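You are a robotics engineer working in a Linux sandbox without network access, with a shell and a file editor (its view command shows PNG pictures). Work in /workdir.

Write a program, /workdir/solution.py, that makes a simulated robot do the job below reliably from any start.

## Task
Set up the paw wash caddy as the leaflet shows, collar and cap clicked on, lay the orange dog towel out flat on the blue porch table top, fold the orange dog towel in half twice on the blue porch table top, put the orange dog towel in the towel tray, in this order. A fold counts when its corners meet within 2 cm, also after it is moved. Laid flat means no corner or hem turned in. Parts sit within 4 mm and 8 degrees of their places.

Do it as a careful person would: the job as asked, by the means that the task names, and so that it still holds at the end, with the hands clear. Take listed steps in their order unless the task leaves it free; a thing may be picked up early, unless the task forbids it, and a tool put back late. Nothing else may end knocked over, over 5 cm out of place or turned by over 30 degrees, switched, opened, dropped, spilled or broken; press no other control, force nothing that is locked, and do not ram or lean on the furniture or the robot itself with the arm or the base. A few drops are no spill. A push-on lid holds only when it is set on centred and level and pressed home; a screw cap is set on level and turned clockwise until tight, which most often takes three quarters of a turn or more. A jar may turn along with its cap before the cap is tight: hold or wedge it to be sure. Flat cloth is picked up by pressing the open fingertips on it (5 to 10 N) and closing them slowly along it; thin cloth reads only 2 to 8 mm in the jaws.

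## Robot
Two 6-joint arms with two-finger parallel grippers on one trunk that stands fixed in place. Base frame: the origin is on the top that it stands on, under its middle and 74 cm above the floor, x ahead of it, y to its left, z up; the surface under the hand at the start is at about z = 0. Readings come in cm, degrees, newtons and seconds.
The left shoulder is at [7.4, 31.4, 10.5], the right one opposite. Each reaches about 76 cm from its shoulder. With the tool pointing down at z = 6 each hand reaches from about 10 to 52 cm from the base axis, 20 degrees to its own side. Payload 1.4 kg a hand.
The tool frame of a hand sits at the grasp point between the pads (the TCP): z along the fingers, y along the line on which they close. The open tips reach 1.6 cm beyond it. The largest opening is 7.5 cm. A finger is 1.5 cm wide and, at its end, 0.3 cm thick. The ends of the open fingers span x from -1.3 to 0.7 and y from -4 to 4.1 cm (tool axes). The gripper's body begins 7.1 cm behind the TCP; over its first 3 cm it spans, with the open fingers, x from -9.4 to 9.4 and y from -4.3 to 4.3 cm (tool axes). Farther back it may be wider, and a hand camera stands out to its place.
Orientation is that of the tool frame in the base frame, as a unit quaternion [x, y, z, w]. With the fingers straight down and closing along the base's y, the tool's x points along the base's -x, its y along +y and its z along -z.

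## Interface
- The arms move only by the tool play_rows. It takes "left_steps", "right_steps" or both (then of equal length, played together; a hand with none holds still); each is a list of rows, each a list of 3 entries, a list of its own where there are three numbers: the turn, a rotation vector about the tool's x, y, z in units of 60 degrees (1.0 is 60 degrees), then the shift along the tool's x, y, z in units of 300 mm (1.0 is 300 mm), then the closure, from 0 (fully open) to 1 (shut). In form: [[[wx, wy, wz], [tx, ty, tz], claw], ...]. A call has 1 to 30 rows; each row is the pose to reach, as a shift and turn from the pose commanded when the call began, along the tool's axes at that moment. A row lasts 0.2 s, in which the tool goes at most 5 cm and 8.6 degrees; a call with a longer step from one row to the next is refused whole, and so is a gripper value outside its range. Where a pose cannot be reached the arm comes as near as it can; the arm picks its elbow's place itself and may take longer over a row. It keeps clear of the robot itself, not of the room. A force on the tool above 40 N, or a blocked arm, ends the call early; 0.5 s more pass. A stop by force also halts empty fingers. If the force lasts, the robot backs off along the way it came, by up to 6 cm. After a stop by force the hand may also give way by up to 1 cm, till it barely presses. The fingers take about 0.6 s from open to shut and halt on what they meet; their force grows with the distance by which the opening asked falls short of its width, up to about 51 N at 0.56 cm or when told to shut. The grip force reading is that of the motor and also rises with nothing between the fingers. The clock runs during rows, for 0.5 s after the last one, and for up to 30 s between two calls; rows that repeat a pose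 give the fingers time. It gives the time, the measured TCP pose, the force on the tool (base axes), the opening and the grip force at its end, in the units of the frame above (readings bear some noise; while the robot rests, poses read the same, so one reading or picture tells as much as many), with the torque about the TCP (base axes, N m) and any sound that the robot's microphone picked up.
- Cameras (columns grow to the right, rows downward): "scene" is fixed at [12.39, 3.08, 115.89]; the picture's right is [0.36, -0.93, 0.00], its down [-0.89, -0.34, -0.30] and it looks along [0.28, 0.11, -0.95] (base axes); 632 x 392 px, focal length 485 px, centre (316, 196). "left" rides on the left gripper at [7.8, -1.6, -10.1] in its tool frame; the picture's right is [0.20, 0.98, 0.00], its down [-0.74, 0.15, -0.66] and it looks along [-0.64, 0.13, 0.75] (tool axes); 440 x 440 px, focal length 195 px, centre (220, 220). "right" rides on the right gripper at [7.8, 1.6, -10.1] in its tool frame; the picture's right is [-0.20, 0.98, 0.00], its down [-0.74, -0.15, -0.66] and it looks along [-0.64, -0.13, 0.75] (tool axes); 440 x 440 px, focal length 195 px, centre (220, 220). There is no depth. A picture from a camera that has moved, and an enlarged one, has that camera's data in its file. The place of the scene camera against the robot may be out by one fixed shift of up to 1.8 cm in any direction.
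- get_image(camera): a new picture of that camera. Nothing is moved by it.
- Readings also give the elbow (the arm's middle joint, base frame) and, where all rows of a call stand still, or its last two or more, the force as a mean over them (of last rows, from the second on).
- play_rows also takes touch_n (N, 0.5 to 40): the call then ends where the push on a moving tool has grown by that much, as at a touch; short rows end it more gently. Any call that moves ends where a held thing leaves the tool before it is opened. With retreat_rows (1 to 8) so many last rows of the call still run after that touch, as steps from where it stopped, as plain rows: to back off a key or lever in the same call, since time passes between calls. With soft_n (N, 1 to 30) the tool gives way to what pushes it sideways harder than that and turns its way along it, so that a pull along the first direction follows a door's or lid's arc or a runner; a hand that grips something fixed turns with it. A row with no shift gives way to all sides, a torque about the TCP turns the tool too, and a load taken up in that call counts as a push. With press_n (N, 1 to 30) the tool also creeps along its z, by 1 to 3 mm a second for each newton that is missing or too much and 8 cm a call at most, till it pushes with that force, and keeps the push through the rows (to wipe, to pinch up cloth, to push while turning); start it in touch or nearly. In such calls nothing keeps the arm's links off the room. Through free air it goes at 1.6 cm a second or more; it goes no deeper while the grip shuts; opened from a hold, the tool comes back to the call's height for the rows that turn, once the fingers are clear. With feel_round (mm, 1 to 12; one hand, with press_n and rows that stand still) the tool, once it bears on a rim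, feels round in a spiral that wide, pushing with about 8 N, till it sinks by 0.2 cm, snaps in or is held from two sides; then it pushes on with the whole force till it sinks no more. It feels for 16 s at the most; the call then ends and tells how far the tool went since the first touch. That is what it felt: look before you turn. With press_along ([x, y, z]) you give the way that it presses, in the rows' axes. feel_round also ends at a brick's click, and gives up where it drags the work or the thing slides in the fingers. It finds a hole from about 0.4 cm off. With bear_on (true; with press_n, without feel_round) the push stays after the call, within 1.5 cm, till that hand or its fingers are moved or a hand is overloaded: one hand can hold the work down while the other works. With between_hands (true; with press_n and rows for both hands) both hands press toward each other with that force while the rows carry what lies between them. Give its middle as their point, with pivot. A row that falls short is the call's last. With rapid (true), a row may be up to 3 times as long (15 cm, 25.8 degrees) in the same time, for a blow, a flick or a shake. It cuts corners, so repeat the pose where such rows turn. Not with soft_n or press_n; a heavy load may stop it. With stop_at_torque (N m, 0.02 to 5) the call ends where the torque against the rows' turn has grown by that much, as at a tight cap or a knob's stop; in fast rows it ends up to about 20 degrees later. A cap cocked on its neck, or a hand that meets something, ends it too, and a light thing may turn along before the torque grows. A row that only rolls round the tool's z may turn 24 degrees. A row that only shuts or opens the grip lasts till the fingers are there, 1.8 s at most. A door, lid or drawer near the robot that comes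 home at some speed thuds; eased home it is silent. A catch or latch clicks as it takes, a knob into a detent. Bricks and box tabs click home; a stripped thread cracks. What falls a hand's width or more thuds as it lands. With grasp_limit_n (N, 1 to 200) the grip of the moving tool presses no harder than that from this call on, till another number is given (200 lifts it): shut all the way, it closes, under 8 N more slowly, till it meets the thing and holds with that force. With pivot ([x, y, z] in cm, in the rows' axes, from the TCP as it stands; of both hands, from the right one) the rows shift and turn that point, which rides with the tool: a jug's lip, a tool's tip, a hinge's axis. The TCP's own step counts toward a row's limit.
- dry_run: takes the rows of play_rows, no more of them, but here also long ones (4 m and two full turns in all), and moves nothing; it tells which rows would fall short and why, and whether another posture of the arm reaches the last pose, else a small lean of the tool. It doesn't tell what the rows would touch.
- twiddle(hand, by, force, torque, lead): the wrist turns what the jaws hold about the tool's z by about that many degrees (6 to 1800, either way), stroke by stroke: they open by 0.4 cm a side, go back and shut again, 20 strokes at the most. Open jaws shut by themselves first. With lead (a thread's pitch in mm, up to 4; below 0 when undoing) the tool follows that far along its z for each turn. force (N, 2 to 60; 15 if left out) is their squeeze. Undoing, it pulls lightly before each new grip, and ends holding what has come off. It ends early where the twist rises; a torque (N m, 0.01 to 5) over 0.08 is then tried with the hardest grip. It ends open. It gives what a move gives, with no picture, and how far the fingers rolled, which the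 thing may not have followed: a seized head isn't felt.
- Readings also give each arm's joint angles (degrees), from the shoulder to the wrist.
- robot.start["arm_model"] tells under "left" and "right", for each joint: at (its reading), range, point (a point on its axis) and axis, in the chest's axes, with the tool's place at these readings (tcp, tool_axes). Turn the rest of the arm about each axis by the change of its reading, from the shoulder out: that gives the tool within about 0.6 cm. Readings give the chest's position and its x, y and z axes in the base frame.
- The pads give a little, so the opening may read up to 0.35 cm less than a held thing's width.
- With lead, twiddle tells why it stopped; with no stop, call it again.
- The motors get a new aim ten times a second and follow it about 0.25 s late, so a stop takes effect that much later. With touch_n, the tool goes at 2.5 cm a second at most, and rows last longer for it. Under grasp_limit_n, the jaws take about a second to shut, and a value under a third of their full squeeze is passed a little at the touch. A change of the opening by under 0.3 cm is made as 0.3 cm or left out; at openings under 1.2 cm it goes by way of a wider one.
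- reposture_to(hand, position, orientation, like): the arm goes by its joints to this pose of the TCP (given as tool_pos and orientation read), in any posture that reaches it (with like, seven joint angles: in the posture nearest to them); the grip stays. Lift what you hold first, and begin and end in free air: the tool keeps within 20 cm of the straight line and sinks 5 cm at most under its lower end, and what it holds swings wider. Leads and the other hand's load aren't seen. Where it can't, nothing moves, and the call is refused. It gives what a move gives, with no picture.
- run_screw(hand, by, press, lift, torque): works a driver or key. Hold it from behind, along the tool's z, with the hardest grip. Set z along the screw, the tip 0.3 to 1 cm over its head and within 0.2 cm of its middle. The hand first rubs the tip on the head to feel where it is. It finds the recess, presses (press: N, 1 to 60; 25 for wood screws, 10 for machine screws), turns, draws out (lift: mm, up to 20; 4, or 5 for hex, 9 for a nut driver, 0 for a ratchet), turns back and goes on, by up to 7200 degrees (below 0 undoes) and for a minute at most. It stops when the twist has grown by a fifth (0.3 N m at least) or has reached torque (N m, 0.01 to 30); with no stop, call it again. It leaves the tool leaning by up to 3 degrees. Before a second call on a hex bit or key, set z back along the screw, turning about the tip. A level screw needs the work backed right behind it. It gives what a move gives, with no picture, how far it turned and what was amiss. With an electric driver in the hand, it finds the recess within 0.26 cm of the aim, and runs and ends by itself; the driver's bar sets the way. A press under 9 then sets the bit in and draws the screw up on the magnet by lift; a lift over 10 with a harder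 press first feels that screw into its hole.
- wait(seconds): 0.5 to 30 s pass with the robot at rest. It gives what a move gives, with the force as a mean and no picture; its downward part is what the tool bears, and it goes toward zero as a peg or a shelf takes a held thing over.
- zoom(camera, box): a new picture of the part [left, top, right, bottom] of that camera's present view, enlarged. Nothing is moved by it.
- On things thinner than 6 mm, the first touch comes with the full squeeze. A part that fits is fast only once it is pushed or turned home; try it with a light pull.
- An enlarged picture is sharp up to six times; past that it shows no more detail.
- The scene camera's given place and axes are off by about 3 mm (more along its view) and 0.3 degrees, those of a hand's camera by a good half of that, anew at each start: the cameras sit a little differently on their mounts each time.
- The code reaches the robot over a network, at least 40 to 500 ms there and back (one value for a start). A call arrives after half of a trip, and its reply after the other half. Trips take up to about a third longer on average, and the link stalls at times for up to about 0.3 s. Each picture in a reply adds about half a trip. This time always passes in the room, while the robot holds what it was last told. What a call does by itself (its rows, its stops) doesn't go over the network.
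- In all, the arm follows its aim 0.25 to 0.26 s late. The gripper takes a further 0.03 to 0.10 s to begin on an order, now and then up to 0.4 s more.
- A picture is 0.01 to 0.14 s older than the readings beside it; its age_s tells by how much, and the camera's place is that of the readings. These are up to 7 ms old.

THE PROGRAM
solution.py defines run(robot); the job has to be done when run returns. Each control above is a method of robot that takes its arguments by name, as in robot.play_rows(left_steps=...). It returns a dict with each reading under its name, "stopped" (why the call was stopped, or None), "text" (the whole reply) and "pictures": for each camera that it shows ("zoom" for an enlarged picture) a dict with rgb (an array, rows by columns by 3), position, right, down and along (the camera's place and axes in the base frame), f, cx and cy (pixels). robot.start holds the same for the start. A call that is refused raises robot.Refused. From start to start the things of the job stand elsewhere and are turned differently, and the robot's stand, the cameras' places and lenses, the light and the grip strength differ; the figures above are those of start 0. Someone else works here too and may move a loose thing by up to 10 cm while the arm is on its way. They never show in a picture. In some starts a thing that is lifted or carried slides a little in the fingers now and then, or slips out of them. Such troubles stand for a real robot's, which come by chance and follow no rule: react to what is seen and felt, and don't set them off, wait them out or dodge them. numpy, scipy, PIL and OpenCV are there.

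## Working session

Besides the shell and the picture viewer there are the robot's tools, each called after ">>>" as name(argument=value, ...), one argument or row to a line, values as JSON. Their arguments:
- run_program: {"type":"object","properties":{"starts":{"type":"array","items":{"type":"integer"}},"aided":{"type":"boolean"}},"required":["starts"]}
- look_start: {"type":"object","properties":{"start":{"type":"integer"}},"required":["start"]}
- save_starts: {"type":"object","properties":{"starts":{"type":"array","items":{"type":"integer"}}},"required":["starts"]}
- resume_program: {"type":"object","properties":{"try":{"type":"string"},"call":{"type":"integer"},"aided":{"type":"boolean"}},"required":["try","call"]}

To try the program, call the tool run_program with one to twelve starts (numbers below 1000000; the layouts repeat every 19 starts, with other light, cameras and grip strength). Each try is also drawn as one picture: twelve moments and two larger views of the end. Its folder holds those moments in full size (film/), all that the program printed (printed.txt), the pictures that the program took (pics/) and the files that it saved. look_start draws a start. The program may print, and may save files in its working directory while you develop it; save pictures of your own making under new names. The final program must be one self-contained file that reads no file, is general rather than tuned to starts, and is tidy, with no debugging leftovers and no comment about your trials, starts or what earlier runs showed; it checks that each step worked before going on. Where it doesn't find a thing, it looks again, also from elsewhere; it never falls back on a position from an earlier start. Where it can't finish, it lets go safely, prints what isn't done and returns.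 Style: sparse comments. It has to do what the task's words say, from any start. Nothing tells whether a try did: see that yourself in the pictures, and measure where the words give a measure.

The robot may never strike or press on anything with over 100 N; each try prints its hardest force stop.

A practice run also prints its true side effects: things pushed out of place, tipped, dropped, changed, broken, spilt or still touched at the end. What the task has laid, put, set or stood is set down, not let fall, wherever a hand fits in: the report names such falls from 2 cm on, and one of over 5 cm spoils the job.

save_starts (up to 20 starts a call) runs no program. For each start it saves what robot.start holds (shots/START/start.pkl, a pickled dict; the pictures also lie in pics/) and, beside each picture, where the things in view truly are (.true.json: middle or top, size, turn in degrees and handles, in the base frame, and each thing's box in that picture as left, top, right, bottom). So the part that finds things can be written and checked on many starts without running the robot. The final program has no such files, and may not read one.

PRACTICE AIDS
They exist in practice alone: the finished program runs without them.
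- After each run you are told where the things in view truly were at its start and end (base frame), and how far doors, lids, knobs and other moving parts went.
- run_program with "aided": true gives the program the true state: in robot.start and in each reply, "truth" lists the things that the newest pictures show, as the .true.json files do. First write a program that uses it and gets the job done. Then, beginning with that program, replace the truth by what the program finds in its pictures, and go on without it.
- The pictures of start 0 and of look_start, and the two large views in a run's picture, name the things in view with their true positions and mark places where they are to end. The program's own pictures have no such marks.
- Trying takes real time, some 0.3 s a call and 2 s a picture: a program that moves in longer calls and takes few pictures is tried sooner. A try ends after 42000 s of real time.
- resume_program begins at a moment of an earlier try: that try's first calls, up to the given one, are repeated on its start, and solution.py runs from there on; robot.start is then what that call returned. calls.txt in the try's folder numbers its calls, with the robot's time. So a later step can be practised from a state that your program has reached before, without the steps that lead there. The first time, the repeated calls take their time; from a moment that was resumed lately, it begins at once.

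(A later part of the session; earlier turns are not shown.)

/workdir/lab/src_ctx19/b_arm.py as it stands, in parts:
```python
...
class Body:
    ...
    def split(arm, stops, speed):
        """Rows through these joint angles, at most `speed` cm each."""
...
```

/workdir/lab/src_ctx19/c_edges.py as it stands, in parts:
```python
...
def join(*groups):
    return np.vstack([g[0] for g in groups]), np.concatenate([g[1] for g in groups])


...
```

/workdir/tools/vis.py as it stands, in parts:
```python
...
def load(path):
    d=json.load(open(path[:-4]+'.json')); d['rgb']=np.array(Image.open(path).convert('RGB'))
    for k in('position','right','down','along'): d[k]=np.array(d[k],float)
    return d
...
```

```bash
cd /workdir && cat tools/cyc.py; cat src/g_towel.py
```

```text
"""cyc.py RUNGLOB: one line per fold cycle"""
import sys,re,glob,ast,numpy as np
np.set_printoptions(suppress=True,precision=1,floatmode='fixed',linewidth=250,sign='+')
def mx(c): return np.linalg.norm(c[:,None,:2]-c[:,:2],axis=2).max()
def cycles(pat):
  out=[]
  for R in sorted(glob.glob('/workdir/runs/'+pat+'*')):
    cur=None; lifts=0; combs=0; t0=0; P0={}
    for l in open(R+'/log.txt'):
        h=re.match(r'\[(\d+) t=(\d+) r=(\d+)\]',l)
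        if not h: continue
        if 'PARAMS0' in l: lifts=combs=0; t0=int(h[3]); P0=ast.literal_eval(l.split('PARAMS0')[1].strip())
        if re.search(r'\] towel \[',l): lifts+=1
        if '] comb' in l: combs+=1
        m=re.search(r'TOWEL (\w+) (\[\[.*\]\]) top (\S+)',l)
        if m:
            c=np.array(ast.literal_eval(m.group(2))); st=m.group(1)
            if st=='flat':
                order=[int(np.argmax((c-c.mean(0))[:,:2]@d)) for d in ([-1,1],[1,1],[1,-1],[-1,-1])]
                cur=dict(run=R,call=int(h[1]),P=P0,lifts=lifts-1,combs=combs,secs=int(h[3])-t0,grips=[]); out.append(cur)
            if cur is not None: cur[st]=c[order]; cur[st+'_call']=int(h[1]); cur[st+'_top']=float(m[3])
        m=re.search(r'\] grip (.*)',l)
        if m and cur is not None and lifts==cur['lifts']+1+('half' in cur)+('quarter' in cur): cur['grips'].append(m[1])
  return out
if __name__=='__main__':
  for o in cycles(sys.argv[1]):
    s='%s %4d L%2d c%d %4ds'%(o['run'][-3:],o['call'],o['lifts'],o['combs'],o['secs'])
    if 'half' in o:
        H=o['half'][:,:2]; s+=' H %.1f %s%s'%(max(np.linalg.norm(H[0]-H[1]),np.linalg.norm(H[3]-H[2])),H[0]-H[1],H[3]-H[2])
    if 'quarter' in o:
        Q=o['quarter'][:,:2]; s+=' Q %.1f %s%s%s t%.1f'%(mx(Q),*(Q[[0,1,3]]-Q[2]),o['quarter_top'])
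    if 'tray' in o:
        T=o['tray'][:,:2]@np.array([[0,1],[-1,0]]); s+=' T %.1f %s%s%s g%s'%(mx(T),*(T[[0,1,3]]-T[2]),o['grips'][-1])
    print(s)
LONG, SHORT, LAYER = 41.4, 27.3, 0.6


class Sheet:
    """The towel's outline from above, pieced together from views."""
    CELL = 0.15

    def __init__(self, xs, ys):
        self.X = np.stack(np.meshgrid(np.arange(*xs, self.CELL), np.arange(*ys, self.CELL), 0.0), -1)[:, :, 0]
        self.red = np.zeros(self.X.shape[:2], bool)
        self.steps, self.slope = np.zeros((2, *self.red.shape), np.float32)

    def add(self, e, layers=1):
        """Fills in the cells that this view is the first to show, or shows from more nearly above."""
        uv = np.array([e.view.project(self.X + z * UP) for z in (0.1, LAYER * layers - 0.1)])
        slope = unit(e.view.eye - self.X)[..., 2]
        new = (sample(e.free, uv).min(0) > 0.99) & ((self.X - e.view.eye) @ e.view.T[:3, 2] > 2) & (slope > 1.25 * self.slope)
        self.red[new] = (sample(e.maps['red'], uv).min(0) > 0.5)[new]
        shade = np.log(sample(np.float32(e.view.rgb), uv[1]) + 6).mean(2)
        self.steps[new] = ndimage.gaussian_gradient_magnitude(shade, 2)[new] / self.CELL
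        self.slope[new] = slope[new]
        mask = cv2.morphologyEx(self.red.astype(np.uint8), cv2.MORPH_CLOSE, np.ones((5, 5)))
        mask &= cv2.dilate(cv2.erode(mask, np.ones((9, 9))), np.ones((19, 19)))
        contours = cv2.findContours(mask, cv2.RETR_EXTERNAL, cv2.CHAIN_APPROX_NONE)[0]
        rim = max(contours, key=cv2.contourArea, default=np.zeros((1, 1, 2), np.int32))
        mask = cv2.drawContours(0 * mask, [rim], -1, 1, -1)
        self.area = mask.sum() * self.CELL ** 2
        self.middle = self.X[mask > 0].mean(0)
        self.depth = cv2.distanceTransform(mask, cv2.DIST_L2, 5) * self.CELL
        cells = rim[::-1, 0, 1], rim[::-1, 0, 0]
        self.rim = self.X[cells]
        self.sure, self.plain = (ndimage.binary_erosion(self.slope > least, iterations=3)[cells] for least in (0, STEEP))
        return self

    def at(self, cells, P):
        return sample(cells, (P - self.X[0, 0])[..., :2] / self.CELL)

    def depth_at(self, P):
        return self.at(self.depth, P)

    def roughness(self, tip):
        """How strongly the edges of other layers show near a corner."""
        P = tip + grid((-5, 5), (-5, 5), 0.25)
        return np.percentile(np.r_[0, self.at(self.steps, P)[self.depth_at(P) > 0.9]], 95)

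    def along_rim(self, ahead):
        s = np.r_[0, np.cumsum(np.linalg.norm(self.rim - np.roll(self.rim, -1, 0), axis=1))]
        return np.stack([np.interp(s[:-1] + ahead, s[:-1], c, period=s[-1] + 1e-6) for c in self.rim.T], 1)

    def tips(self):
        """The outline's outward corners: (point, angle, whether its sides are in plain view)."""
        a, b = (unit(self.along_rim(s) - self.rim) for s in (3.0, -3.0))
        angle = np.degrees(np.arctan2(np.cross(a, b)[:, 2], (a * b).sum(1))) % 360
        sharpest = angle == ndimage.minimum_filter1d(angle, 35, mode='wrap')
        plain = ndimage.minimum_filter1d(self.sure, 15, mode='wrap')
        found = []
        for k in np.flatnonzero(sharpest & (angle < 140)):
            if all(np.linalg.norm(self.rim[k] - p) > 2 for p, _, _ in found):
                found.append((self.rim[k], angle[k], plain[k]))
        return found

    def hem(self, start, way, near, far, slack):
        """Fits a straight piece of the outline near the line from `start` along `way`: a point and a direction."""
        P = self.rim[self.sure] - start
        s, off = P @ way, P @ square_to(way)
        tangent = unit(self.along_rim(0.6) - self.along_rim(-0.6))[self.sure]
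        on = (s > near) & (s < far) & (np.abs(off) < slack) & (np.abs(tangent @ way) > 0.85)
        if on.sum() * self.CELL < 1.0:
            return None
        s, off = s[on], off[on]
        line = vec(np.median(off), 0)
        for spread in (0.5, 0.25, 0.15):
            w = 1 / (1 + ((off - line[0] - line[1] * s) / spread) ** 2)
            A = np.c_[np.ones(len(s)), s]
            line = np.linalg.solve(A.T @ (A * w[:, None]) + np.diag([0, 8.0]), A.T @ (w * off))
        return start + line[0] * square_to(way), unit(way + line[1] * square_to(way))

    def corner(self, guess, a, b, slack=1.8, part=(0.6, 6.0)):
        """Where the two hems meet that run from about `guess` along a and b, or None."""
        for slack in (slack, 0.7):
            hems = [self.hem(guess, way, *part, slack) for way in (a, b)]
            if hems[0] is None or hems[1] is None:
                return None
            (p, a), (q, b) = hems
            guess = p + a * np.cross(q - p, b)[2] / np.cross(a, b)[2]
        return guess

    def box(self):
        """The least rectangle round the outline: its corners (near left, far left, far right, near right)."""
        P = cv2.boxPoints(cv2.minAreaRect(self.rim[:, :2].astype(np.float32)))
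        P = np.c_[P, np.zeros(4)][np.argsort(-np.arctan2(*(P - P.mean(0)).T[::-1]))]
        ahead = [unit(P[(k + 1) % 4] - P[k])[0] for k in range(4)]
        return np.roll(P, -np.argmax(ahead), 0)

    def corners(self, part=(0.6, 6.0)):
        """The box's corners, each set where its own two hems meet, or None if one of them is missing."""
        P = self.box()
        C = [self.corner(P[k], unit(P[k - 1] - P[k]), unit(P[k - 3] - P[k]), 2.5, part) for k in range(4)]
        return None if any(c is None for c in C) else np.array(C)

    def is_flat(self):
        """Tells if the outline is that of the whole towel, with no corner or hem turned in."""
        C = self.corners()
        if C is None:
            return False
        lengths = np.sort(np.linalg.norm(C - np.roll(C, 1, 0), axis=1)) - [SHORT, SHORT, LONG, LONG]
        blunt, bent = (9 if P is None else np.linalg.norm(self.rim - P[:, None], axis=2).min(1).max() for P in (C, self.corners((4, 11))))
        dent = np.sort(np.min([(self.rim - C[k]) @ square_to(unit(C[k - 1] - C[k])) for k in range(4)], 0))[-80]
        dbg('flat?', C[:, :2].round(1).tolist(), lengths, round(blunt, 2), round(bent, 2), round(dent, 2), round(self.area / LONG / SHORT, 3))  #DBG
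        return ((lengths > [-1.6, -1.1, -2.6, -0.9]).all() and lengths.max() < 2 and blunt < 0.8 and bent < 1.45 and dent < 1.3
                and self.area > 0.96 * LONG * SHORT)

    def ledge(self):
        """How far within the outline the hems of upper layers lie."""
        return np.sort(np.r_[np.zeros(30), self.depth[self.steps > 0.35]])[-30]

    def is_folded(self, long, short):
        """Tells if the outline is a rectangle of about this size, its long sides from left to right."""
        C = self.corners()
        if C is None:
            return False
        more = np.linalg.norm(C - np.roll(C, 1, 0), axis=1) - [long, short, long, short]
        dbg('folded?', C[:, :2].round(1).tolist(), more, round(self.area / long / short, 3), 'ledge', round(self.ledge(), 1))  #DBG
        return more.min() > -2.5 and (more < [2.2, 1.6, 2.2, 1.6]).all() and self.area > 0.88 * long * short

    def pairs(self):
        """Pairs of corners to lift the towel by, rated: far apart is good, the ends of a hem that lies on top are best."""
        tips = [(p, np.interp(angle, [20, 40, 70, 80, 102, 112, 135], [0.5, 0.75, 0.85, 1, 1, 0.7, 0.2]) * (1 if plain else 0.7)
                 * np.interp(self.roughness(p), [0.2, 0.6], [1, 0.8])) for p, angle, plain in self.tips()]
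        edges = np.float32(ndimage.maximum_filter((self.depth > 0) & ((self.depth < 0.3) | (self.steps > 0.22)), 9))
        t = np.linspace(0.1, 0.9, 24)
        bends = np.array(list(itertools.product(*[(-3, -1.5, 0, 1.5, 3)] * 2, (-6, 0, 6)))) @ [1 - t, t, t * (1 - t)]
        heaped = np.interp(self.area / LONG / SHORT, [0.4, 0.55], [1, 0.4])
        out = []
        for (p, a), (q, b) in itertools.combinations(tips, 2):
            far = np.linalg.norm(p - q)
            if far > 14:
                seam = self.at(edges, p + t[:, None] * (q - p) + bends[..., None] * square_to(unit(q - p))).mean(1).max()
                hem = np.interp(far, [20, 26, 30, 37, 42.5, 44.5], [0, 0.4, 0.45, 1, 1, 0]) * ramp(seam, 0.65, 0.95) * a * b
                out.append((heaped * far / 10 + (a + b) / 2 + 3 * hem, p, q))
        return out

    def pinch_spot(self, tip, way, span, edge):
        """The point nearest to a corner for one fingertip such that the other, `span` along `way`, is on cloth too."""
        P = tip + grid((-8, 8), (-8, 8), 0.25)
        P = P[(self.depth_at(P + span * way) > 0.9) & (self.depth_at(P) > 1.5) & (self.depth_at(P + span / 2 * way) > 1.3)
              & (P[:, 0] + min(0, span * way[0]) > edge)]
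        return P[np.linalg.norm(P + span / 2 * way - tip, axis=1).argmin()] if len(P) else None
```

```bash
cd /workdir && cat > tools/cyc2.py <<'EOF'
"""cyc2.py RUNGLOB: one line per fold cycle (real run logs)"""
import sys,re,glob,ast,numpy as np
np.set_printoptions(suppress=True,precision=1,floatmode='fixed',linewidth=250,sign='+')
def mx(c): return np.linalg.norm(c[:,None,:2]-c[:,:2],axis=2).max()
def cycles(pat):
  out=[]
  for R in sorted(glob.glob('/workdir/runs/'+pat+'*')):
    cur=None; lifts=0; t0=0; st=None
    for l in open(R+'/log.txt'):
        h=re.match(r'\[(\d+) t=(\d+) r=(\d+)\]',l)
        if not h: continue
        if '] edge ' in l: t0=int(h[3])
        if '] pair ' in l and ('outward' in l or 'toward' in l): lifts+=1; st='spread'
        m=re.search(r'TOWEL (\w+) (\[\[.*\]\]) top (\S+)',l)
        if m:
            c=np.array(ast.literal_eval(m.group(2))); name=m.group(1)
            if name=='flat':
                order=[int(np.argmax((c-c.mean(0))[:,:2]@d)) for d in ([-1,1],[1,1],[1,-1],[-1,-1])]
                cur=dict(run=R,call=int(h[1]),lifts=lifts,secs=int(h[3])-t0,grips={},holds={},fail=[],stack={},order=order); out.append(cur); lifts=0
            if name in('flat','half','quarter','tray'): st=name; key=name
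            else: key=st+'_'+name
            if cur is not None: cur[key]=c[order]; cur[key+'_call']=int(h[1]); cur[key+'_top']=float(m[3])
        if cur is None or st=='spread': continue
        m=re.search(r'\] grip (.*)',l)
        if m: cur['grips'][st]=m[1]
        m=re.search(r'\] holds (.*)',l)
        if m: cur['holds'][st]=m[1]
        m=re.search(r'STACK .*\]\] (\[.*\]) breadth (\S+)',l)
        if m: cur['stack'].setdefault(st,[]).append((np.array(m[1][1:-1].split(),float),float(m[2])))
        m=re.search(r'FAILED (.*)',l)
        if m: cur['fail'].append(m[1]); t0=int(h[3])
  return out
def H(o): h=o['half'][:,:2]; return max(np.linalg.norm(h[0]-h[1]),np.linalg.norm(h[3]-h[2]))
if __name__=='__main__':
  for o in cycles(sys.argv[1]):
    s='%s %4d L%2d %4ds'%(o['run'][-3:],o['call'],o['lifts'],o['secs'])
    if 'half' in o:
        h=o['half'][:,:2]; s+=' H %.1f %s%s'%(H(o),h[0]-h[1],h[3]-h[2])
    if 'quarter' in o:
        Q=o['quarter'][:,:2]; s+=' Q %.1f'%mx(Q)
    if 'tray' in o:
        T=o['tray'][:,:2]@np.array([[0,1],[-1,0]]); s+=' T %.1f d%s%s%s g%s'%(mx(T),*((T[[0,1,3]]-T[2])-(Q[[0,1,3]]-Q[2])),o['grips'].get('quarter'))
    print(s.replace('[+','[').replace(' +',' '),(o['fail'] or ['ok'])[-1][-12:])
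EOF
python3 tools/cyc2.py 145
```

```text
154  388 L 4  392s H 2.4 [2.0 -1.3][-0.2 -0.4]  do not meet
154  513 L 5  354s H 2.1 [1.9 -1.0][0.2 -0.7]  do not meet
154  591 L 2  148s H 2.0 [1.4 -1.4][-0.2 -0.2]  do not meet
154  735 L 4  487s H 2.3 [1.7 -1.5][0.6 0.0]  do not meet
154  815 L 2  166s H 2.1 [1.7 -1.2][0.0 -0.4]  do not meet
154  896 L 2  159s H 2.0 [0.9 -1.8][0.5 -0.1] Q 1.7 T 1.4 d[-1.1 -0.1][0.0 0.3][-0.6 0.1] g0.9 ok
155  402 L 4  415s H 1.7 [0.7 -0.7][1.5 0.8] Q 2.1  do not meet
155  656 L 7  699s H 1.0 [0.6 -0.8][0.3 -0.4] Q 2.4 not straight
155  791 L 2  306s H 1.8 [0.5 -1.7][-0.2 -0.2] Q 1.3 T 1.3 d[-0.3 -0.1][0.5 -0.0][0.0 -0.5] g0.89 ok
156  528 L 9 1019s H 1.6 [0.6 -1.5][-0.2 -0.1] Q 1.1 T 1.1 d[-1.7 -0.5][-1.1 -0.6][-0.8 -0.3] g0.92 ok
158  370 L 3  312s H 1.5 [0.4 -1.4][-0.5 -0.1] Q 1.2 T 1.9 d[-1.1 -0.1][-0.4 0.2][-0.8 -0.5] g0.9  in the tray
158  577 L 2  267s H 2.3 [0.6 -2.2][-0.2 0.1]  do not meet
158  887 L16 1384s H 2.1 [1.2 -1.7][0.4 -0.1]  do not meet
158  965 L 2  162s H 1.0 [0.5 -0.9][-0.5 0.2] Q 1.3 T 4.2 d[-0.2 -0.0][0.7 1.8][-0.6 -0.8] g0.87  in the tray
158 1485 L19 1865s H 1.7 [0.7 -1.6][-0.3 -0.5] Q 1.4 T 2.2 d[-0.5 -1.5][0.0 -1.6][-0.3 -1.3] g0.87  in the tray
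158 1770 L 6  749s H 1.3 [0.4 -1.2][-0.1 -0.1] Q 1.4 T 2.2 d[-2.6 -1.1][-1.9 -1.1][-1.8 -0.8] g0.92  in the tray
158 2033 L 4  676s H 2.7 [2.3 -1.5][0.8 -0.8]  do not meet
158 2165 L 5  534s H 1.1 [0.5 -1.0][0.0 0.0] Q 1.8 T 3.5 d[-0.9 0.0][-1.5 0.7][-1.4 -1.1] g0.85  in the tray
158 2396 L 2  413s H 2.5 [1.9 -1.7][-0.3 -1.1]  do not meet
158 2459 L 1   81s H 1.9 [0.8 -1.7][0.1 -0.4] Q 1.1 T 2.5 d[-0.2 -0.6][0.6 0.1][-0.6 -0.9] g0.87  in the tray
158 2663 L 2  302s H 2.1 [0.7 -2.0][-0.5 -0.3]  do not meet
158 2748 L 2  214s H 2.0 [0.9 -1.8][-0.1 -0.4]  do not meet
158 2883 L 5  444s H 1.3 [0.5 -1.2][0.1 0.0] Q 1.2 T 2.0 d[0.3 1.3][0.7 0.9][0.7 1.0] g0.83  in the tray
159  564 L13 1295s H 2.0 [1.0 -1.7][-0.1 -0.3] Q 3.3 not straight
159  722 L 3  493s H 1.2 [0.3 -1.2][0.3 0.1] Q 1.7 T 2.3 d[-1.0 -0.5][0.0 0.0][-0.4 -0.7] g0.88  in the tray
159 1022 L 8  752s H 2.1 [0.5 -2.0][-0.1 -0.6]  do not meet
159 1120 L 3  262s ssed the hem
159 1151 L 1   89s H 1.7 [0.4 -1.7][-0.5 -0.8] Q 1.4 T 2.5 d[-1.0 0.8][-0.3 1.0][-0.4 -0.2] g0.88  in the tray
159 1361 L 2  294s H 2.2 [0.6 -2.1][-0.2 -0.7]  do not meet
159 1659 L15 1427s H 1.5 [0.0 -1.5][0.1 -0.1] Q 1.9 T 2.1 d[-0.3 -0.5][-0.3 -0.5][0.2 0.1] g0.88  in the tray
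159 1859 L 2  317s H 1.8 [0.3 -1.8][-0.9 0.2] Q 0.9 T 1.9 d[-0.1 1.3][0.2 1.3][0.1 1.0] g0.88  in the tray
159 2096 L 2  603s H 1.9 [0.0 -1.9][0.1 -0.2] Q 2.5  do not meet
159 2363 L 7 1047s H 1.6 [1.1 -1.1][1.2 -0.9] Q 2.2 T 2.2 d[-0.6 0.8][0.1 0.3][-0.1 0.8] g0.88  in the tray
159 2630 L 5  682s H 0.9 [0.0 -0.9][0.2 -0.1] Q 1.5 T 2.1 d[-0.2 0.9][-0.0 0.6][0.2 0.6] g0.88  in the tray
159 2852 L 3  387s H 1.6 [0.3 -1.6][0.1 -0.6] Q 1.6 T 1.1 d[-1.3 0.1][-1.0 -0.3][-0.5 0.4] g0.91 ok
160  475 L10  900s H 0.5 [0.3 -0.3][0.3 -0.4] Q 3.3  do not meet
160  638 L 3  374s H 1.2 [-0.1 -1.2][0.6 -0.2] Q 2.7 not straight
160  861 L 2  889s H 2.0 [0.4 -2.0][-0.3 0.0]  do not meet
160  974 L 4  316s H 2.2 [1.4 -1.7][-0.2 -0.1]  do not meet
160 1091 L 4  328s H 1.9 [0.7 -1.8][0.2 -0.3] Q 0.9 T 1.4 d[-0.1 -0.9][0.4 -1.1][0.1 -0.9] g0.9  in the tray
160 1332 L 3  466s H 1.8 [0.3 -1.8][0.3 -0.1] Q 1.3 T 4.6 d[0.5 0.8][1.7 2.8][0.3 0.9] g1.02  in the tray
160 1755 L13 1661s H 0.9 [0.1 -0.9][-0.1 0.2] Q 2.1  do not meet
160 2062 L12 1236s H 2.1 [1.5 -1.4][0.0 -0.9] Q 1.6 T 2.1 d[-0.6 2.1][0.1 2.0][0.3 1.5] g0.86  in the tray
160 2300 L 4  676s H 1.4 [0.6 -1.3][0.3 -0.1] Q 1.2 T 2.7 d[1.0 2.0][1.5 1.2][0.3 0.9] g0.82  in the tray
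160 2549 L 4  527s H 2.0 [1.5 -1.3][0.4 -0.6]  do not meet
161  386 L 3  311s H 2.1 [1.8 -1.1][0.0 0.2]  do not meet
161  711 L17 1378s H 1.1 [0.2 -1.1][0.2 -0.1] Q 1.6 T 4.4 d[-0.2 1.3][0.9 2.6][-0.1 -0.1] g0.99  in the tray
161  970 L 5  533s H 1.0 [0.7 -0.1][1.0 0.1] Q 2.4  do not meet
161 1137 L 3  307s H 0.9 [0.3 -0.8][0.2 -0.2] Q 1.5 T 2.1 d[0.1 2.0][0.3 1.7][0.4 1.4] g0.87  in the tray
161 1584 L13 1659s H 0.6 [0.6 -0.1][0.4 0.2] Q 3.5  do not meet
161 1761 L 2  530s H 2.4 [0.1 -2.4][-0.2 0.3]  do not meet
161 1849 L 2  236s H 2.4 [2.0 -1.4][-0.3 -0.5]  do not meet
161 2049 L 6  941s H 2.4 [2.2 -1.0][0.2 -0.2]  do not meet
161 2191 L 6  549s H 1.6 [0.5 -1.5][0.6 -0.2] Q 1.3 T 2.3 d[-1.6 -1.4][-0.6 -0.5][-1.2 -1.3] g0.89  in the tray
161 2542 L 8  972s H 4.1 [3.3 -2.4][1.9 -0.4] not straight
161 2610 L 2  171s H 1.7 [1.4 -1.0][0.4 0.6] Q 1.8 T 4.6 d[1.7 1.7][2.1 2.0][1.7 1.5] g1.03  in the tray
162  472 L 7  793s H 1.7 [0.1 -1.7][-0.4 -0.3] not straight
162  540 L 1   87s H 1.5 [-0.1 -1.5][-0.5 -0.3] Q 2.1 not straight
162  888 L10 1396s H 1.1 [0.3 -1.1][0.0 -0.4] Q 1.6 not straight
162 1246 L12 1136s H 1.1 [0.3 -1.1][0.3 -0.2] not straight
162 1360 L 3  306s H 1.6 [0.3 -1.6][0.0 -0.3] Q 1.1 not straight
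162 1533 L 3  474s H 1.7 [-0.1 -1.7][-0.2 -0.5] not straight
162 1597 L 1  106s H 1.2 [0.0 -1.2][-0.2 -0.1] Q 1.9 not straight
162 1805 L 4  633s H 2.0 [-0.2 -2.0][-0.3 -0.4] not straight
162 1869 L 1   90s H 1.6 [-0.3 -1.6][-0.4 -0.3] Q 0.9 not straight
162 2106 L 6  750s H 0.9 [0.1 -0.9][0.0 0.0] not straight
162 2328 L 6  971s H 1.0 [-0.4 -0.9][-0.1 -0.2] not straight
162 2475 L 5  463s H 1.8 [-0.1 -1.8][-0.2 -0.1] Q 0.8 not straight
162 2726 L 7  853s H 1.0 [-0.2 -1.0][-0.2 -0.1] Q 0.8 not straight
163  449 L 5  522s H 1.3 [0.1 -1.3][-0.4 -0.1] Q 1.8 T 2.9 d[-0.8 0.4][0.0 0.8][-0.4 -0.3] g1.01  in the tray
163  689 L 4  478s H 1.3 [0.9 -0.9][0.2 0.2] Q 1.9 T 1.8 d[-0.5 0.3][0.2 0.2][-0.2 0.7] g1.06  in the tray
163  904 L 2  412s H 1.8 [-0.1 -1.8][-0.3 0.4] Q 2.0  do not meet
163 1181 L 7  864s H 1.1 [0.2 -1.1][0.1 0.0] Q 1.4 T 3.0 d[0.1 0.9][1.0 1.2][-0.0 0.6] g0.91  in the tray
163 1402 L 2  407s H 1.5 [0.4 -1.4][0.2 1.0] Q 1.4  do not meet
163 1587 L 4  493s H 2.0 [-0.6 -1.9][0.2 0.4] Q 1.8 T 3.1 d[-0.5 -0.4][0.8 1.0][-0.3 -0.0] g1.01  in the tray
163 1856 L 3  787s H 2.1 [0.3 -2.1][-0.3 0.2]  do not meet
163 1934 L 2  205s H 2.0 [0.4 -2.0][-0.8 0.1]  do not meet
163 2012 L 2  164s H 1.9 [0.6 -1.8][-0.1 -0.4] Q 1.0 T 2.8 d[0.2 1.4][0.7 2.0][0.5 0.8] g0.89  in the tray
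163 2271 L 5  695s H 2.1 [0.3 -2.1][0.2 -0.1]  do not meet
163 2349 L 2  160s H 1.2 [0.4 -1.1][-0.3 0.4] Q 2.4  do not meet
163 2620 L 7  966s H 1.5 [0.2 -1.5][-0.1 0.1] Q 1.9 T 2.3 d[-0.2 -0.2][0.5 -0.2][-0.3 -0.6] g0.86  in the tray
163 2822 L 2  312s H 1.3 [0.6 -1.2][0.5 -0.2] Q 1.5 T 1.5 d[-0.6 1.2][-0.1 0.6][-0.3 1.1] g0.89 ok
164  370 L 3  285s H 1.8 [1.0 -1.5][0.3 -0.2] Q 1.4 T 1.4 d[-1.5 -0.8][-0.6 -0.5][-0.8 -0.2] g0.94 ok
```

```bash
cd /workdir && cat > tools/st4.py <<'EOF'
import sys; sys.path.insert(0,'/workdir/tools')
from cyc2 import *
a=np.radians(33); W=np.array([[-np.sin(a),np.cos(a),0],[np.cos(a),np.sin(a),0],[0,0,1]])  # s inward, l lateral, z
ROT=np.array([[0,1,0],[-1,0,0],[0,0,1]])
L=[2,3,0,1]
rows=[]
for o in cycles(sys.argv[1]):
    if 'tray' not in o or 'quarter_shut' not in o: continue
    Q=o['quarter'][L]@W.T; S=o['quarter_shut'][L]@W.T; D=o['quarter_down'][L]@ROT@W.T; T=o['tray'][L]@ROT@W.T
    m=Q.mean(0)*[1,1,0]; n=D.mean(0)*[1,1,0]
    f=lambda x:' '.join('%4.1f'%v for v in x)
    print(o['run'][-3:],'%4d'%o['quarter_shut_call'],'o%d'%o['order'][2],'T%.1f'%mx(T),'g',o['grips']['quarter'].ljust(4),'| l: Q',f((Q-m)[:,1]),' S',f((S-m)[:,1]),' D',f((D-n)[:,1]),' T',f((T-n)[:,1]),'| s: Q',f((Q-m)[:,0]),' Sz',f(S[:,2]),' T',f((T-T.mean(0))[:,0]))
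EOF
python3 tools/st4.py 145
```

```text
154 1001 o3 T1.4 g 0.9  | l: Q -0.8 -0.1  0.6  0.3  S -2.0 -1.0 -0.2  0.1  D -1.3 -0.4  0.5  1.2  T -0.6 -0.4 -0.2  0.7 | s: Q  0.3 -0.2 -0.7  0.7  Sz  0.9  1.4  1.4  5.0  T -0.0 -0.1 -0.5  0.6
155  902 o3 T1.3 g 0.89 | l: Q  0.1 -0.0  0.0 -0.1  S -0.6 -0.5 -0.1 -0.0  D -0.4 -0.4  0.1  0.7  T  0.8  0.4  0.4  1.0 | s: Q -0.2 -0.2 -0.5  0.8  Sz  1.6  3.6  4.6  4.7  T -0.0 -0.5 -0.2  0.7
156  635 o1 T1.1 g 0.92 | l: Q -0.3 -0.4  0.3  0.4  S -0.8 -1.3 -0.0 -0.3  D -0.3 -0.9  0.4  0.8  T  0.9 -0.1 -0.2  0.4 | s: Q -0.0 -0.0 -0.5  0.6  Sz  0.8  1.7  2.5  5.2  T -0.2 -0.1 -0.2  0.5
158  480 o3 T1.9 g 0.9  | l: Q -0.0 -0.6  0.3  0.3  S -0.4 -1.1  0.1  0.1  D -0.2 -0.9  0.4  0.7  T  0.5 -1.0 -0.1  0.6 | s: Q -0.2 -0.0 -0.5  0.7  Sz  1.6  1.9  2.5  4.4  T -0.4 -0.3 -0.2  0.9
158 1075 o0 T4.2 g 0.87 | l: Q -0.3 -0.4 -0.0  0.7  S -0.6 -1.2  0.0  0.9  D -0.7 -1.2  0.6  1.3  T -0.4 -1.4 -0.3  2.2 | s: Q -0.3 -0.1 -0.2  0.5  Sz  1.6  3.1  4.5  5.2  T -0.5 -0.6 -0.3  1.4
158 1595 o1 T2.2 g 0.87 | l: Q  0.4 -0.1 -0.1 -0.1  S  0.1 -0.4 -0.2 -0.4  D  0.3 -0.3 -0.2  0.1  T  2.3  0.8  0.5  1.0 | s: Q -0.1 -0.4 -0.4  0.9  Sz  1.4  1.8  2.4  4.6  T  0.8 -0.6 -0.6  0.4
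158 1878 o1 T2.2 g 0.92 | l: Q -0.4 -0.4  0.2  0.6  S -1.0 -1.3  0.1 -0.2  D -0.5 -0.8  0.6  0.7  T  2.0  0.1 -0.1  0.9 | s: Q -0.2 -0.1 -0.4  0.8  Sz  1.3  1.6  2.4  4.8  T -0.5 -0.0 -0.1  0.6
158 2274 o2 T3.5 g 0.85 | l: Q -0.7 -0.5  0.4  0.8  S -0.9 -1.1  0.6  0.3  D -0.8 -1.1  1.0  0.9  T -0.2 -1.8  0.2  0.5 | s: Q -0.1 -0.3 -0.5  0.8  Sz  1.6  2.8  4.9  5.0  T -0.5 -0.9 -0.4  1.8
158 2568 o0 T2.5 g 0.87 | l: Q -0.2 -0.3  0.0  0.5  S -0.7 -1.0  0.4  0.9  D -0.8 -1.0  0.5  1.3  T -0.5 -1.6 -0.8  0.7 | s: Q  0.1 -0.3 -0.4  0.5  Sz  1.4  2.5  4.5  5.1  T  0.4 -0.4 -0.5  0.6
158 2993 o2 T2.0 g 0.83 | l: Q -0.4 -0.4  0.4  0.4  S -0.7 -1.0 -0.1  0.3  D -0.5 -0.8  0.3  1.0  T -1.1  0.0  0.6  0.7 | s: Q  0.2  0.0 -0.7  0.5  Sz  1.6  2.6  2.6  4.8  T -0.3  0.0 -0.2  0.4
159  829 o0 T2.3 g 0.88 | l: Q -0.5 -0.3 -0.2  0.9  S -0.5  0.0 -0.2  1.0  D -0.7 -0.2 -0.5  1.4  T -0.2 -0.7 -1.0  1.2 | s: Q -0.3 -0.2 -0.1  0.6  Sz  1.5  1.7  2.8  5.2  T -0.2 -0.5  0.0  0.7
159 1262 o3 T2.5 g 0.88 | l: Q  0.2 -0.3 -0.3  0.4  S -0.1 -0.7 -0.7  0.2  D  0.1 -0.6 -0.4  0.9  T  0.5 -0.4 -0.4  0.9 | s: Q -0.0 -0.3 -0.4  0.8  Sz  1.1  1.6  2.4  4.4  T -0.6 -0.9  0.2  1.2
159 1764 o1 T2.1 g 0.88 | l: Q  0.7  0.5 -0.8 -0.4  S  0.4  0.0 -1.0 -0.8  D  0.7  0.2 -0.8 -0.1  T  1.4  1.5 -0.6 -0.2 | s: Q -0.3 -0.3 -0.7  1.2  Sz  1.4  1.7  2.1  4.3  T -0.1 -0.2 -0.8  1.1
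159 1964 o2 T1.9 g 0.88 | l: Q  0.1 -0.2  0.5 -0.4  S -0.6 -1.1  0.4 -0.4  D -0.2 -0.7  0.6  0.3  T -0.3 -0.0  0.6  0.0 | s: Q -0.2  0.0  0.3 -0.1  Sz  1.7  2.9  4.2  5.6  T -0.9  0.1  0.7  0.2
159 2476 o2 T2.2 g 0.88 | l: Q -1.1 -0.3  0.6  0.8  S -1.3 -0.4  0.8  0.8  D -1.4 -0.5  0.6  1.3  T -1.7 -0.5 -0.0  0.5 | s: Q  0.8 -0.7 -0.7  0.6  Sz  1.5  1.4  2.3  5.0  T  0.3 -0.5 -0.2  0.3
159 2741 o0 T2.1 g 0.88 | l: Q -0.3 -0.2 -0.3  0.8  S -0.6 -0.3 -0.1  0.8  D -0.9 -0.5  0.3  1.0  T -0.4  0.2 -0.0  1.0 | s: Q -0.3 -0.3 -0.1  0.8  Sz  1.7  2.0  4.5  5.1  T -0.8 -0.4  0.3  0.8
159 2965 o3 T1.1 g 0.91 | l: Q -0.2 -0.3 -0.1  0.6  S -0.3 -0.6  0.0  0.4  D -0.3 -0.5 -0.1  0.9  T  0.3 -0.0 -0.7  0.0 | s: Q  0.0 -0.6 -0.2  0.8  Sz  0.9  2.0  2.4  4.5  T -0.4 -0.4  0.1  0.6
160 1204 o1 T1.4 g 0.9  | l: Q -0.3 -0.4  0.3  0.3  S -0.9 -0.7  0.1  1.7  D -1.0 -0.9 -0.1  2.0  T  0.4 -0.1  0.5  0.8 | s: Q  0.3 -0.1 -0.4  0.2  Sz  1.3  1.7  2.0  4.8  T  1.0 -0.2 -0.5 -0.3
160 1444 o3 T4.6 g 1.02 | l: Q -0.6 -0.6  0.6  0.7  S -1.1 -0.9  0.5  1.8  D -1.3 -1.1  0.3  2.2  T -2.8 -2.0 -0.7  1.5 | s: Q -0.0 -0.2  0.0  0.2  Sz  0.9  1.5  2.2  4.8  T -0.6 -0.2 -0.2  1.0
160 2172 o3 T2.1 g 0.86 | l: Q -0.3 -0.7  0.9  0.1  S -0.4 -0.6  1.3  0.9  D -0.9 -1.0  1.0  0.8  T -0.9 -0.3  0.8  0.6 | s: Q  0.6 -0.3 -0.6  0.3  Sz  1.3  1.9  4.3  4.8  T -0.6 -0.4  0.2  0.8
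160 2408 o2 T2.7 g 0.82 | l: Q -0.4 -0.0  0.1  0.4  S -1.3 -0.7 -0.3  0.7  D -0.9 -0.6 -0.1  1.5  T -2.3 -1.2  0.1  0.3 | s: Q  0.4  0.1 -0.6  0.2  Sz  1.4  1.6  2.5  5.0  T -0.1  0.2  0.0 -0.1
161  821 o2 T4.4 g 0.99 | l: Q -0.5 -0.3 -0.1  0.9  S -0.7 -0.2 -0.3  1.2  D -0.8 -0.3 -0.4  1.5  T -1.3 -1.2 -0.3  2.3 | s: Q -0.1 -0.2 -0.3  0.7  Sz  1.0  1.7  2.6  4.9  T -0.9 -1.0  0.2  1.6
161 1243 o2 T2.1 g 0.87 | l: Q -0.2  0.0 -0.3  0.5  S -0.7 -0.4 -0.5  0.3  D -0.5 -0.1 -0.4  1.0  T -1.5 -0.2 -0.5  0.3 | s: Q  0.5  0.1 -1.0  0.3  Sz  1.3  1.8  2.6  5.4  T -0.4  0.1 -0.3  0.6
161 2297 o3 T2.3 g 0.89 | l: Q -0.6 -0.2  0.1  0.6  S -1.3 -0.8 -0.2  0.6  D -1.0 -0.4  0.1  1.3  T  0.4 -0.9 -1.0  0.8 | s: Q  0.2 -0.3 -0.6  0.7  Sz  1.2  1.6  2.2  4.9  T  0.4 -0.5 -0.7  0.8
161 2715 o0 T4.6 g 1.03 | l: Q -0.9 -0.2  0.6  0.5  S -1.6 -0.9  1.0  0.7  D -1.6 -1.0  1.2  1.3  T -4.4 -1.5 -0.5 -0.1 | s: Q -0.4 -0.1 -0.1  0.7  Sz  1.1  1.9  4.8  5.3  T -0.8 -0.2  0.1  0.9
163  559 o2 T2.9 g 1.01 | l: Q -0.1 -0.4 -0.5  1.1  S -0.7 -0.7 -0.8  1.0  D -0.4 -0.4 -0.8  1.7  T -0.4 -1.2 -1.2  1.2 | s: Q -0.2 -0.2 -0.2  0.7  Sz  1.0  1.6  2.2  5.0  T -0.6 -0.6  0.2  1.0
163  797 o0 T1.8 g 1.06 | l: Q -0.0  0.3  0.1 -0.3  S -0.7 -0.4 -0.3 -0.9  D -0.2  0.2 -0.0  0.0  T -0.1  0.4 -0.2 -0.1 | s: Q -0.4 -0.5 -0.5  1.4  Sz  1.1  1.7  2.3  4.4  T -0.7 -0.1 -0.3  1.1
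163 1289 o2 T3.0 g 0.91 | l: Q -0.5 -0.4  0.0  0.8  S -1.1 -1.1 -0.6  1.2  D -0.8 -0.8 -0.3  1.8  T -2.5 -2.0 -1.4  0.4 | s: Q -0.0 -0.1 -0.5  0.6  Sz  1.0  1.8  2.7  5.0  T -0.4  0.0 -0.2  0.6
163 1696 o2 T3.1 g 1.01 | l: Q -0.8 -0.4  0.4  0.8  S -1.3 -0.8 -0.3  1.0  D -1.1 -0.6  0.2  1.5  T -0.7 -0.5 -0.1  2.2 | s: Q -0.3 -0.1 -0.1  0.6  Sz  1.1  1.7  2.7  5.1  T -0.4 -0.1 -0.3  0.8
163 2121 o3 T2.8 g 0.89 | l: Q -0.1 -0.4  0.2  0.3  S -0.7 -0.8  0.9  1.3  D -0.9 -1.0  0.5  1.4  T -1.4 -0.8 -0.1  0.8 | s: Q -0.1 -0.3  0.0  0.4  Sz  1.4  2.0  4.2  4.6  T -0.8 -0.6  0.4  1.0
163 2729 o3 T2.3 g 0.86 | l: Q -0.3 -0.3 -0.3  0.8  S -0.9 -0.4  0.4  0.9  D -0.9 -0.6  0.4  1.1  T -0.8 -1.4 -1.1  0.6 | s: Q -0.2 -0.2 -0.6  1.0  Sz  1.7  2.8  4.7  4.1  T  0.0 -0.3 -0.4  0.7
163 2928 o0 T1.5 g 0.89 | l: Q -0.4 -0.1  0.8 -0.3  S -1.1 -0.6  0.2  0.0  D -0.7 -0.3  0.5  0.5  T  0.3  1.0  1.7  0.7 | s: Q  0.3 -0.1 -0.5  0.3  Sz  1.4  2.2  3.1  5.5  T -0.4  0.2  0.1  0.1
164  476 o3 T1.4 g 0.94 | l: Q -0.7 -0.3  0.5  0.5  S -1.6 -1.2  0.2 -0.2  D -0.9 -0.6  0.6  0.8  T  0.2 -0.1 -0.2  0.7 | s: Q  0.1 -0.3 -0.6  0.7  Sz  1.1  1.8  2.6  5.0  T  0.0 -0.1 -0.5  0.6
```

```bash
cd /workdir && cat > tools/st5.py <<'EOF'
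import sys,glob,pickle,cv2,numpy as np,re
rows=[]
for a in sys.argv[2:]:
    s,n=a.split(':'); n=int(n); R=glob.glob(f'/workdir/runs/{sys.argv[1]}*{s}')[0]
    def first(pat):
        return min((f for f in glob.glob(f'{R}/d*_{pat}') if int(re.search(r'/d(\d+)_',f)[1])>=n-1),key=lambda f:int(re.search(r'/d(\d+)_',f)[1]))
    d=pickle.load(open(first('round_tray.pkl'),'rb'))
    vs=[cv2.imdecode(v[2],1)[...,::-1] for v in d['views']]
    ims=[cv2.imread(first('shut_right.jpg')),cv2.imread(first('down_right.jpg')),vs[0],vs[len(vs)//2]]
    t=cv2.imread(first('towel_tray.jpg')); ims.append(t[:,-t.shape[0]:])
    rows.append(np.hstack([cv2.resize(np.ascontiguousarray(i),(330,330),interpolation=cv2.INTER_AREA) for i in ims]))
cv2.imwrite('/workdir/v/m.jpg',np.vstack(rows))
EOF
python3 tools/st5.py 145 158:1878 158:1075 160:2408 161:2715 163:1289
```

```text
(no output)
```

View /workdir/v/m.jpg

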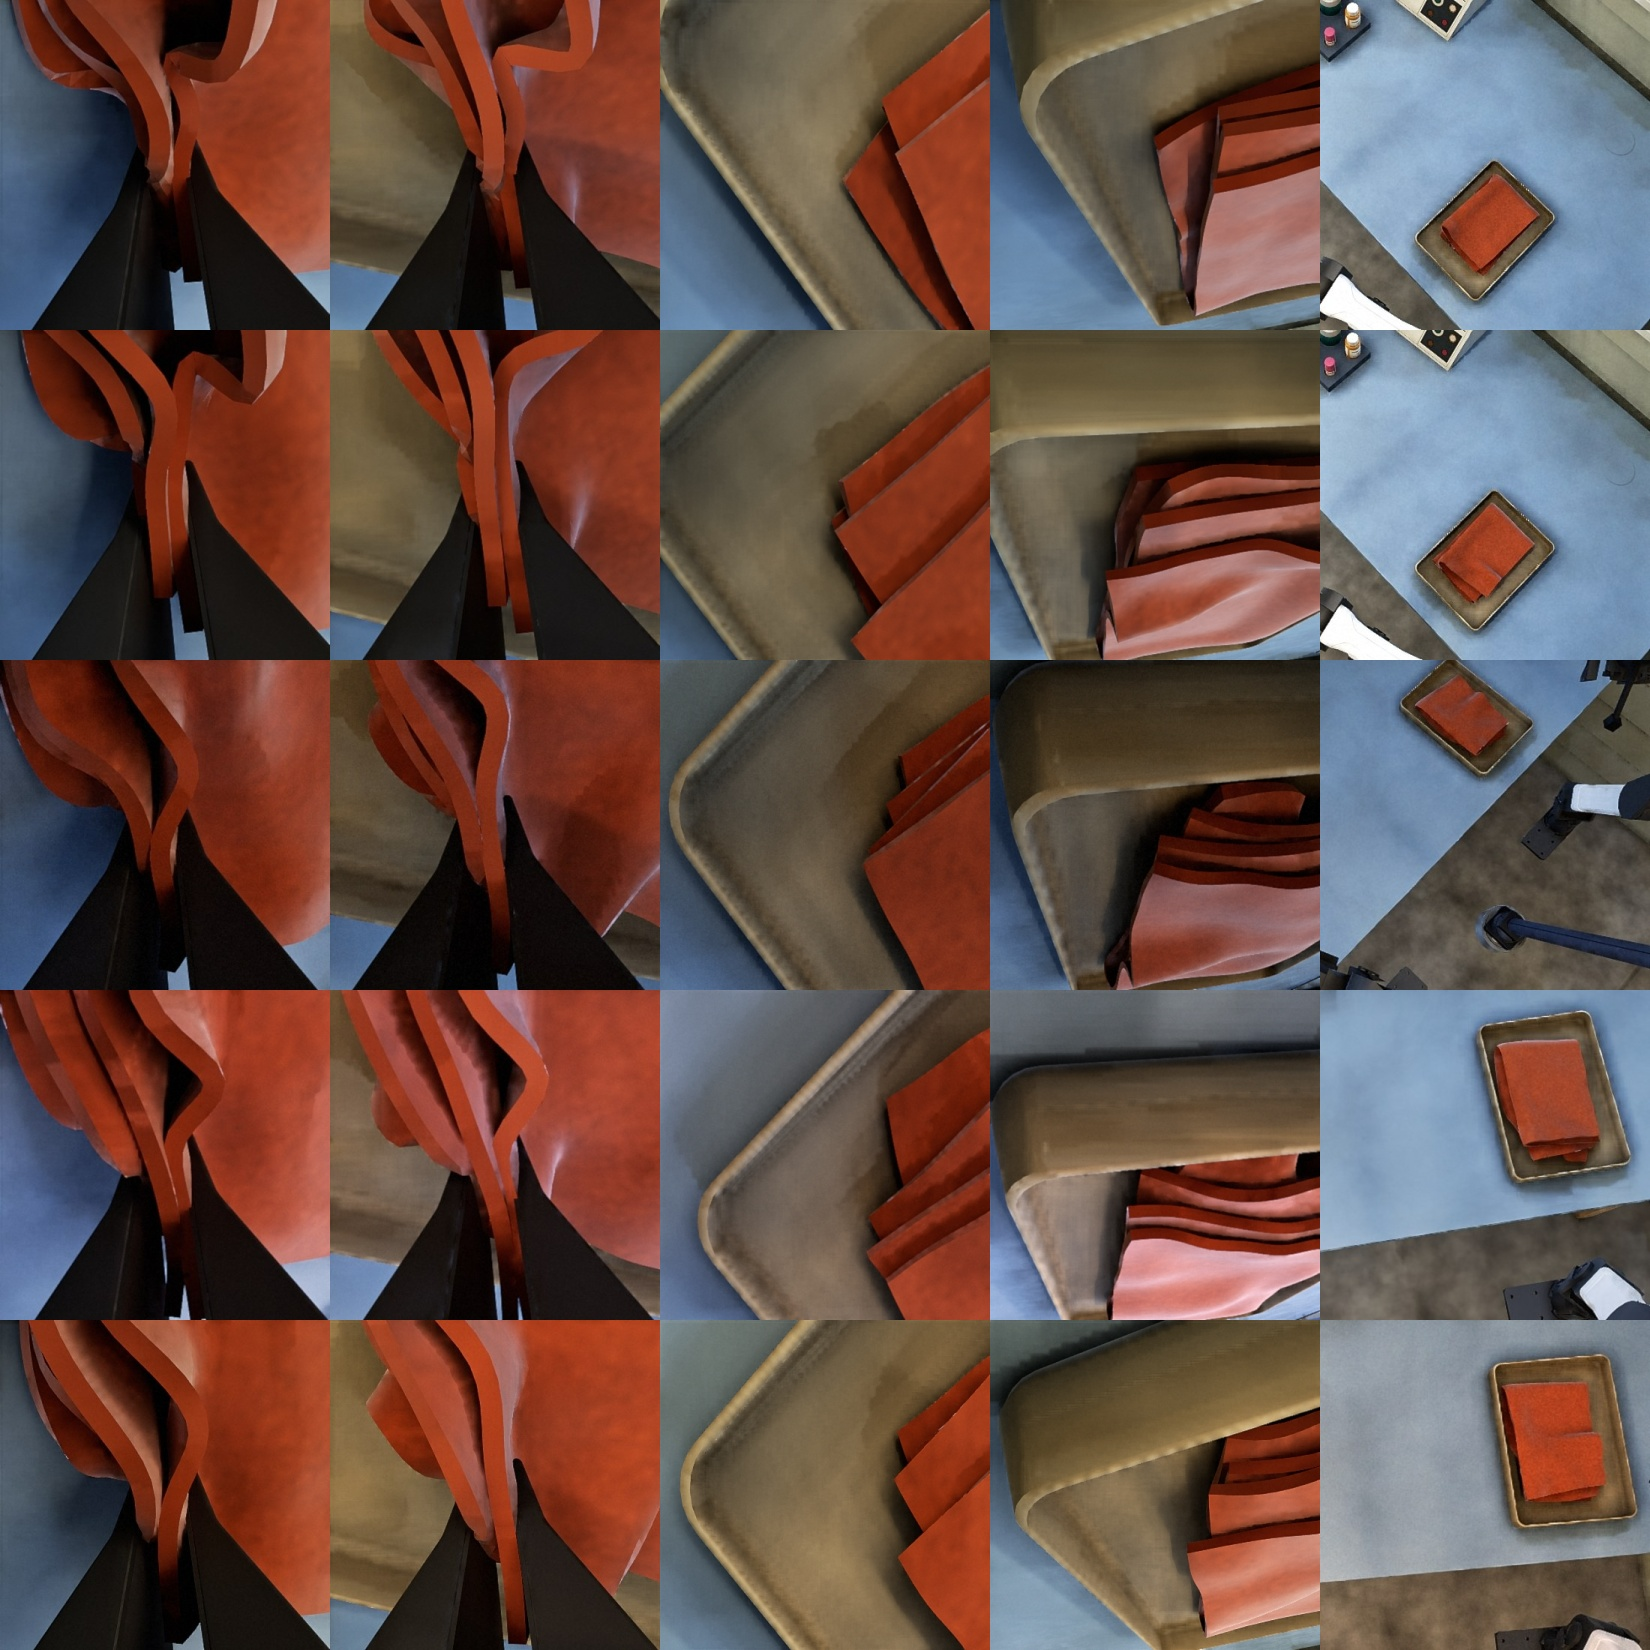

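```bash
cd /workdir && cat > /tmp/opt.py <<'EOF'
import sys; sys.path.insert(0,'/workdir/tools')
from cyc2 import *
import itertools
a=np.radians(33); W=np.array([[-np.sin(a),np.cos(a),0],[np.cos(a),np.sin(a),0],[0,0,1]])
ROT=np.array([[0,1,0],[-1,0,0],[0,0,1]]); L=[2,3,0,1]
cs=[o for o in cycles('145') if 'tray' in o]
Q=np.array([o['quarter'][L]@W.T for o in cs])[...,:2]; T=np.array([o['tray'][L]@ROT@W.T for o in cs])[...,:2]
Q-=Q.mean(1,keepdims=True); T-=T.mean(1,keepdims=True)
np.set_printoptions(precision=2)
print('Q mean',Q.mean(0).T,'sd',Q.std(0).T,'T mean',T.mean(0).T,'sd',T.std(0).T,'drift sd',(T-Q).std(0).T,sep='\n')
ok=lambda X,th=1.88:np.mean([1/(1+np.exp((mx(x)-th)/.07)) for x in X])
print('now',ok(T),'demeaned',ok(T-T.mean(0)),'without B',ok(T[:,:3]),'without C',ok(T[:,1:]))
for name,w in (('AB',[0,0,1,1]),('lin',[0,1/3,2/3,1])):
    w=np.array(w)[:,None]
    print(name,sorted(((round(ok(T+w*[s,l]),2),round(s,1),round(l,1)) for s in np.arange(-2,1,.2) for l in np.arange(-2,1,.2)),reverse=True)[:3])
aq=np.array([o['quarter'][L][:,:2] for o in cycles('145') if 'quarter' in o]); aq-=aq.mean(1,keepdims=True)
print(len(aq),'all Q uv',aq.mean(0).T,aq.std(0).T,ok(aq,2),sep='\n')
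w=np.array([0,0,1,1])[:,None]
print(sorted(((round(ok(aq+w*[s,l],2),2),round(s,1),round(l,1)) for s in np.arange(-2,1,.2) for l in np.arange(-2,1,.2)),reverse=True)[:5])
EOF
python3 /tmp/opt.py; ls runs | cut -c1-3 | uniq | tr '\n' ' '
```

```text
Q mean
[[-0.00 -0.21 -0.40 +0.61]
 [-0.32 -0.27 +0.15 +0.43]]
sd
[[+0.29 +0.18 +0.26 +0.29]
 [+0.36 +0.23 +0.38 +0.39]]
T mean
[[-0.28 -0.30 -0.15 +0.73]
 [-0.34 -0.42 -0.09 +0.85]]
sd
[[+0.45 +0.30 +0.33 +0.44]
 [+0.87 +0.51 +0.55 +0.77]]
drift sd
[[+0.42 +0.26 +0.28 +0.39]
 [+0.74 +0.39 +0.40 +0.54]]
now 0.2677623897495916 demeaned 0.6007087983666426 without B 0.7348436677049001 without C 0.5533650455853919
AB [(np.float64(0.47), np.float64(-0.4), np.float64(-0.6)), (np.float64(0.47), np.float64(-0.6), np.float64(-0.6)), (np.float64(0.47), np.float64(-0.6), np.float64(-0.8))]
lin [(np.float64(0.57), np.float64(-0.6), np.float64(-1.0)), (np.float64(0.57), np.float64(-0.6), np.float64(-1.2)), (np.float64(0.56), np.float64(-0.8), np.float64(-1.0))]
52
all Q uv
[[-0.25 -0.10 +0.27 +0.08]
 [-0.23 -0.30 -0.35 +0.88]]
[[+0.40 +0.24 +0.40 +0.48]
 [+0.27 +0.22 +0.36 +0.42]]
0.7502518751756314
[(np.float64(0.81), np.float64(-0.2), np.float64(-0.4)), (np.float64(0.8), np.float64(-0.0), np.float64(-0.6)), (np.float64(0.8), np.float64(-0.2), np.float64(-0.6)), (np.float64(0.8), np.float64(-0.4), np.float64(-0.4)), (np.float64(0.8), np.float64(-0.4), np.float64(-0.6))]
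002 003 004 005 006 007 008 009 010 011 012 013 014 015 016 017 018 019 020 021 022 023 024 025 026 027 028 029 030 031 032 033 034 035 036 037 038 039 040 041 042 043 044 045 046 047 048 049 050 051 052 053 054 055 056 057 058 059 060 061 062 063 064 065 066 067 068 069 070 071 072 073 074 075 076 077 078 079 080 081 082 083 084 085 086 087 088 089 090 091 092 093 094 095 096 097 098 099 100 101 102 103 104 105 106 107 108 109 110 111 112 113 114 115 116 117 118 119 120 121 122 123 124 125 126 127 128 129 130 131 132 133 134 136 137 138 139 140 141 142 143 144 145 
```

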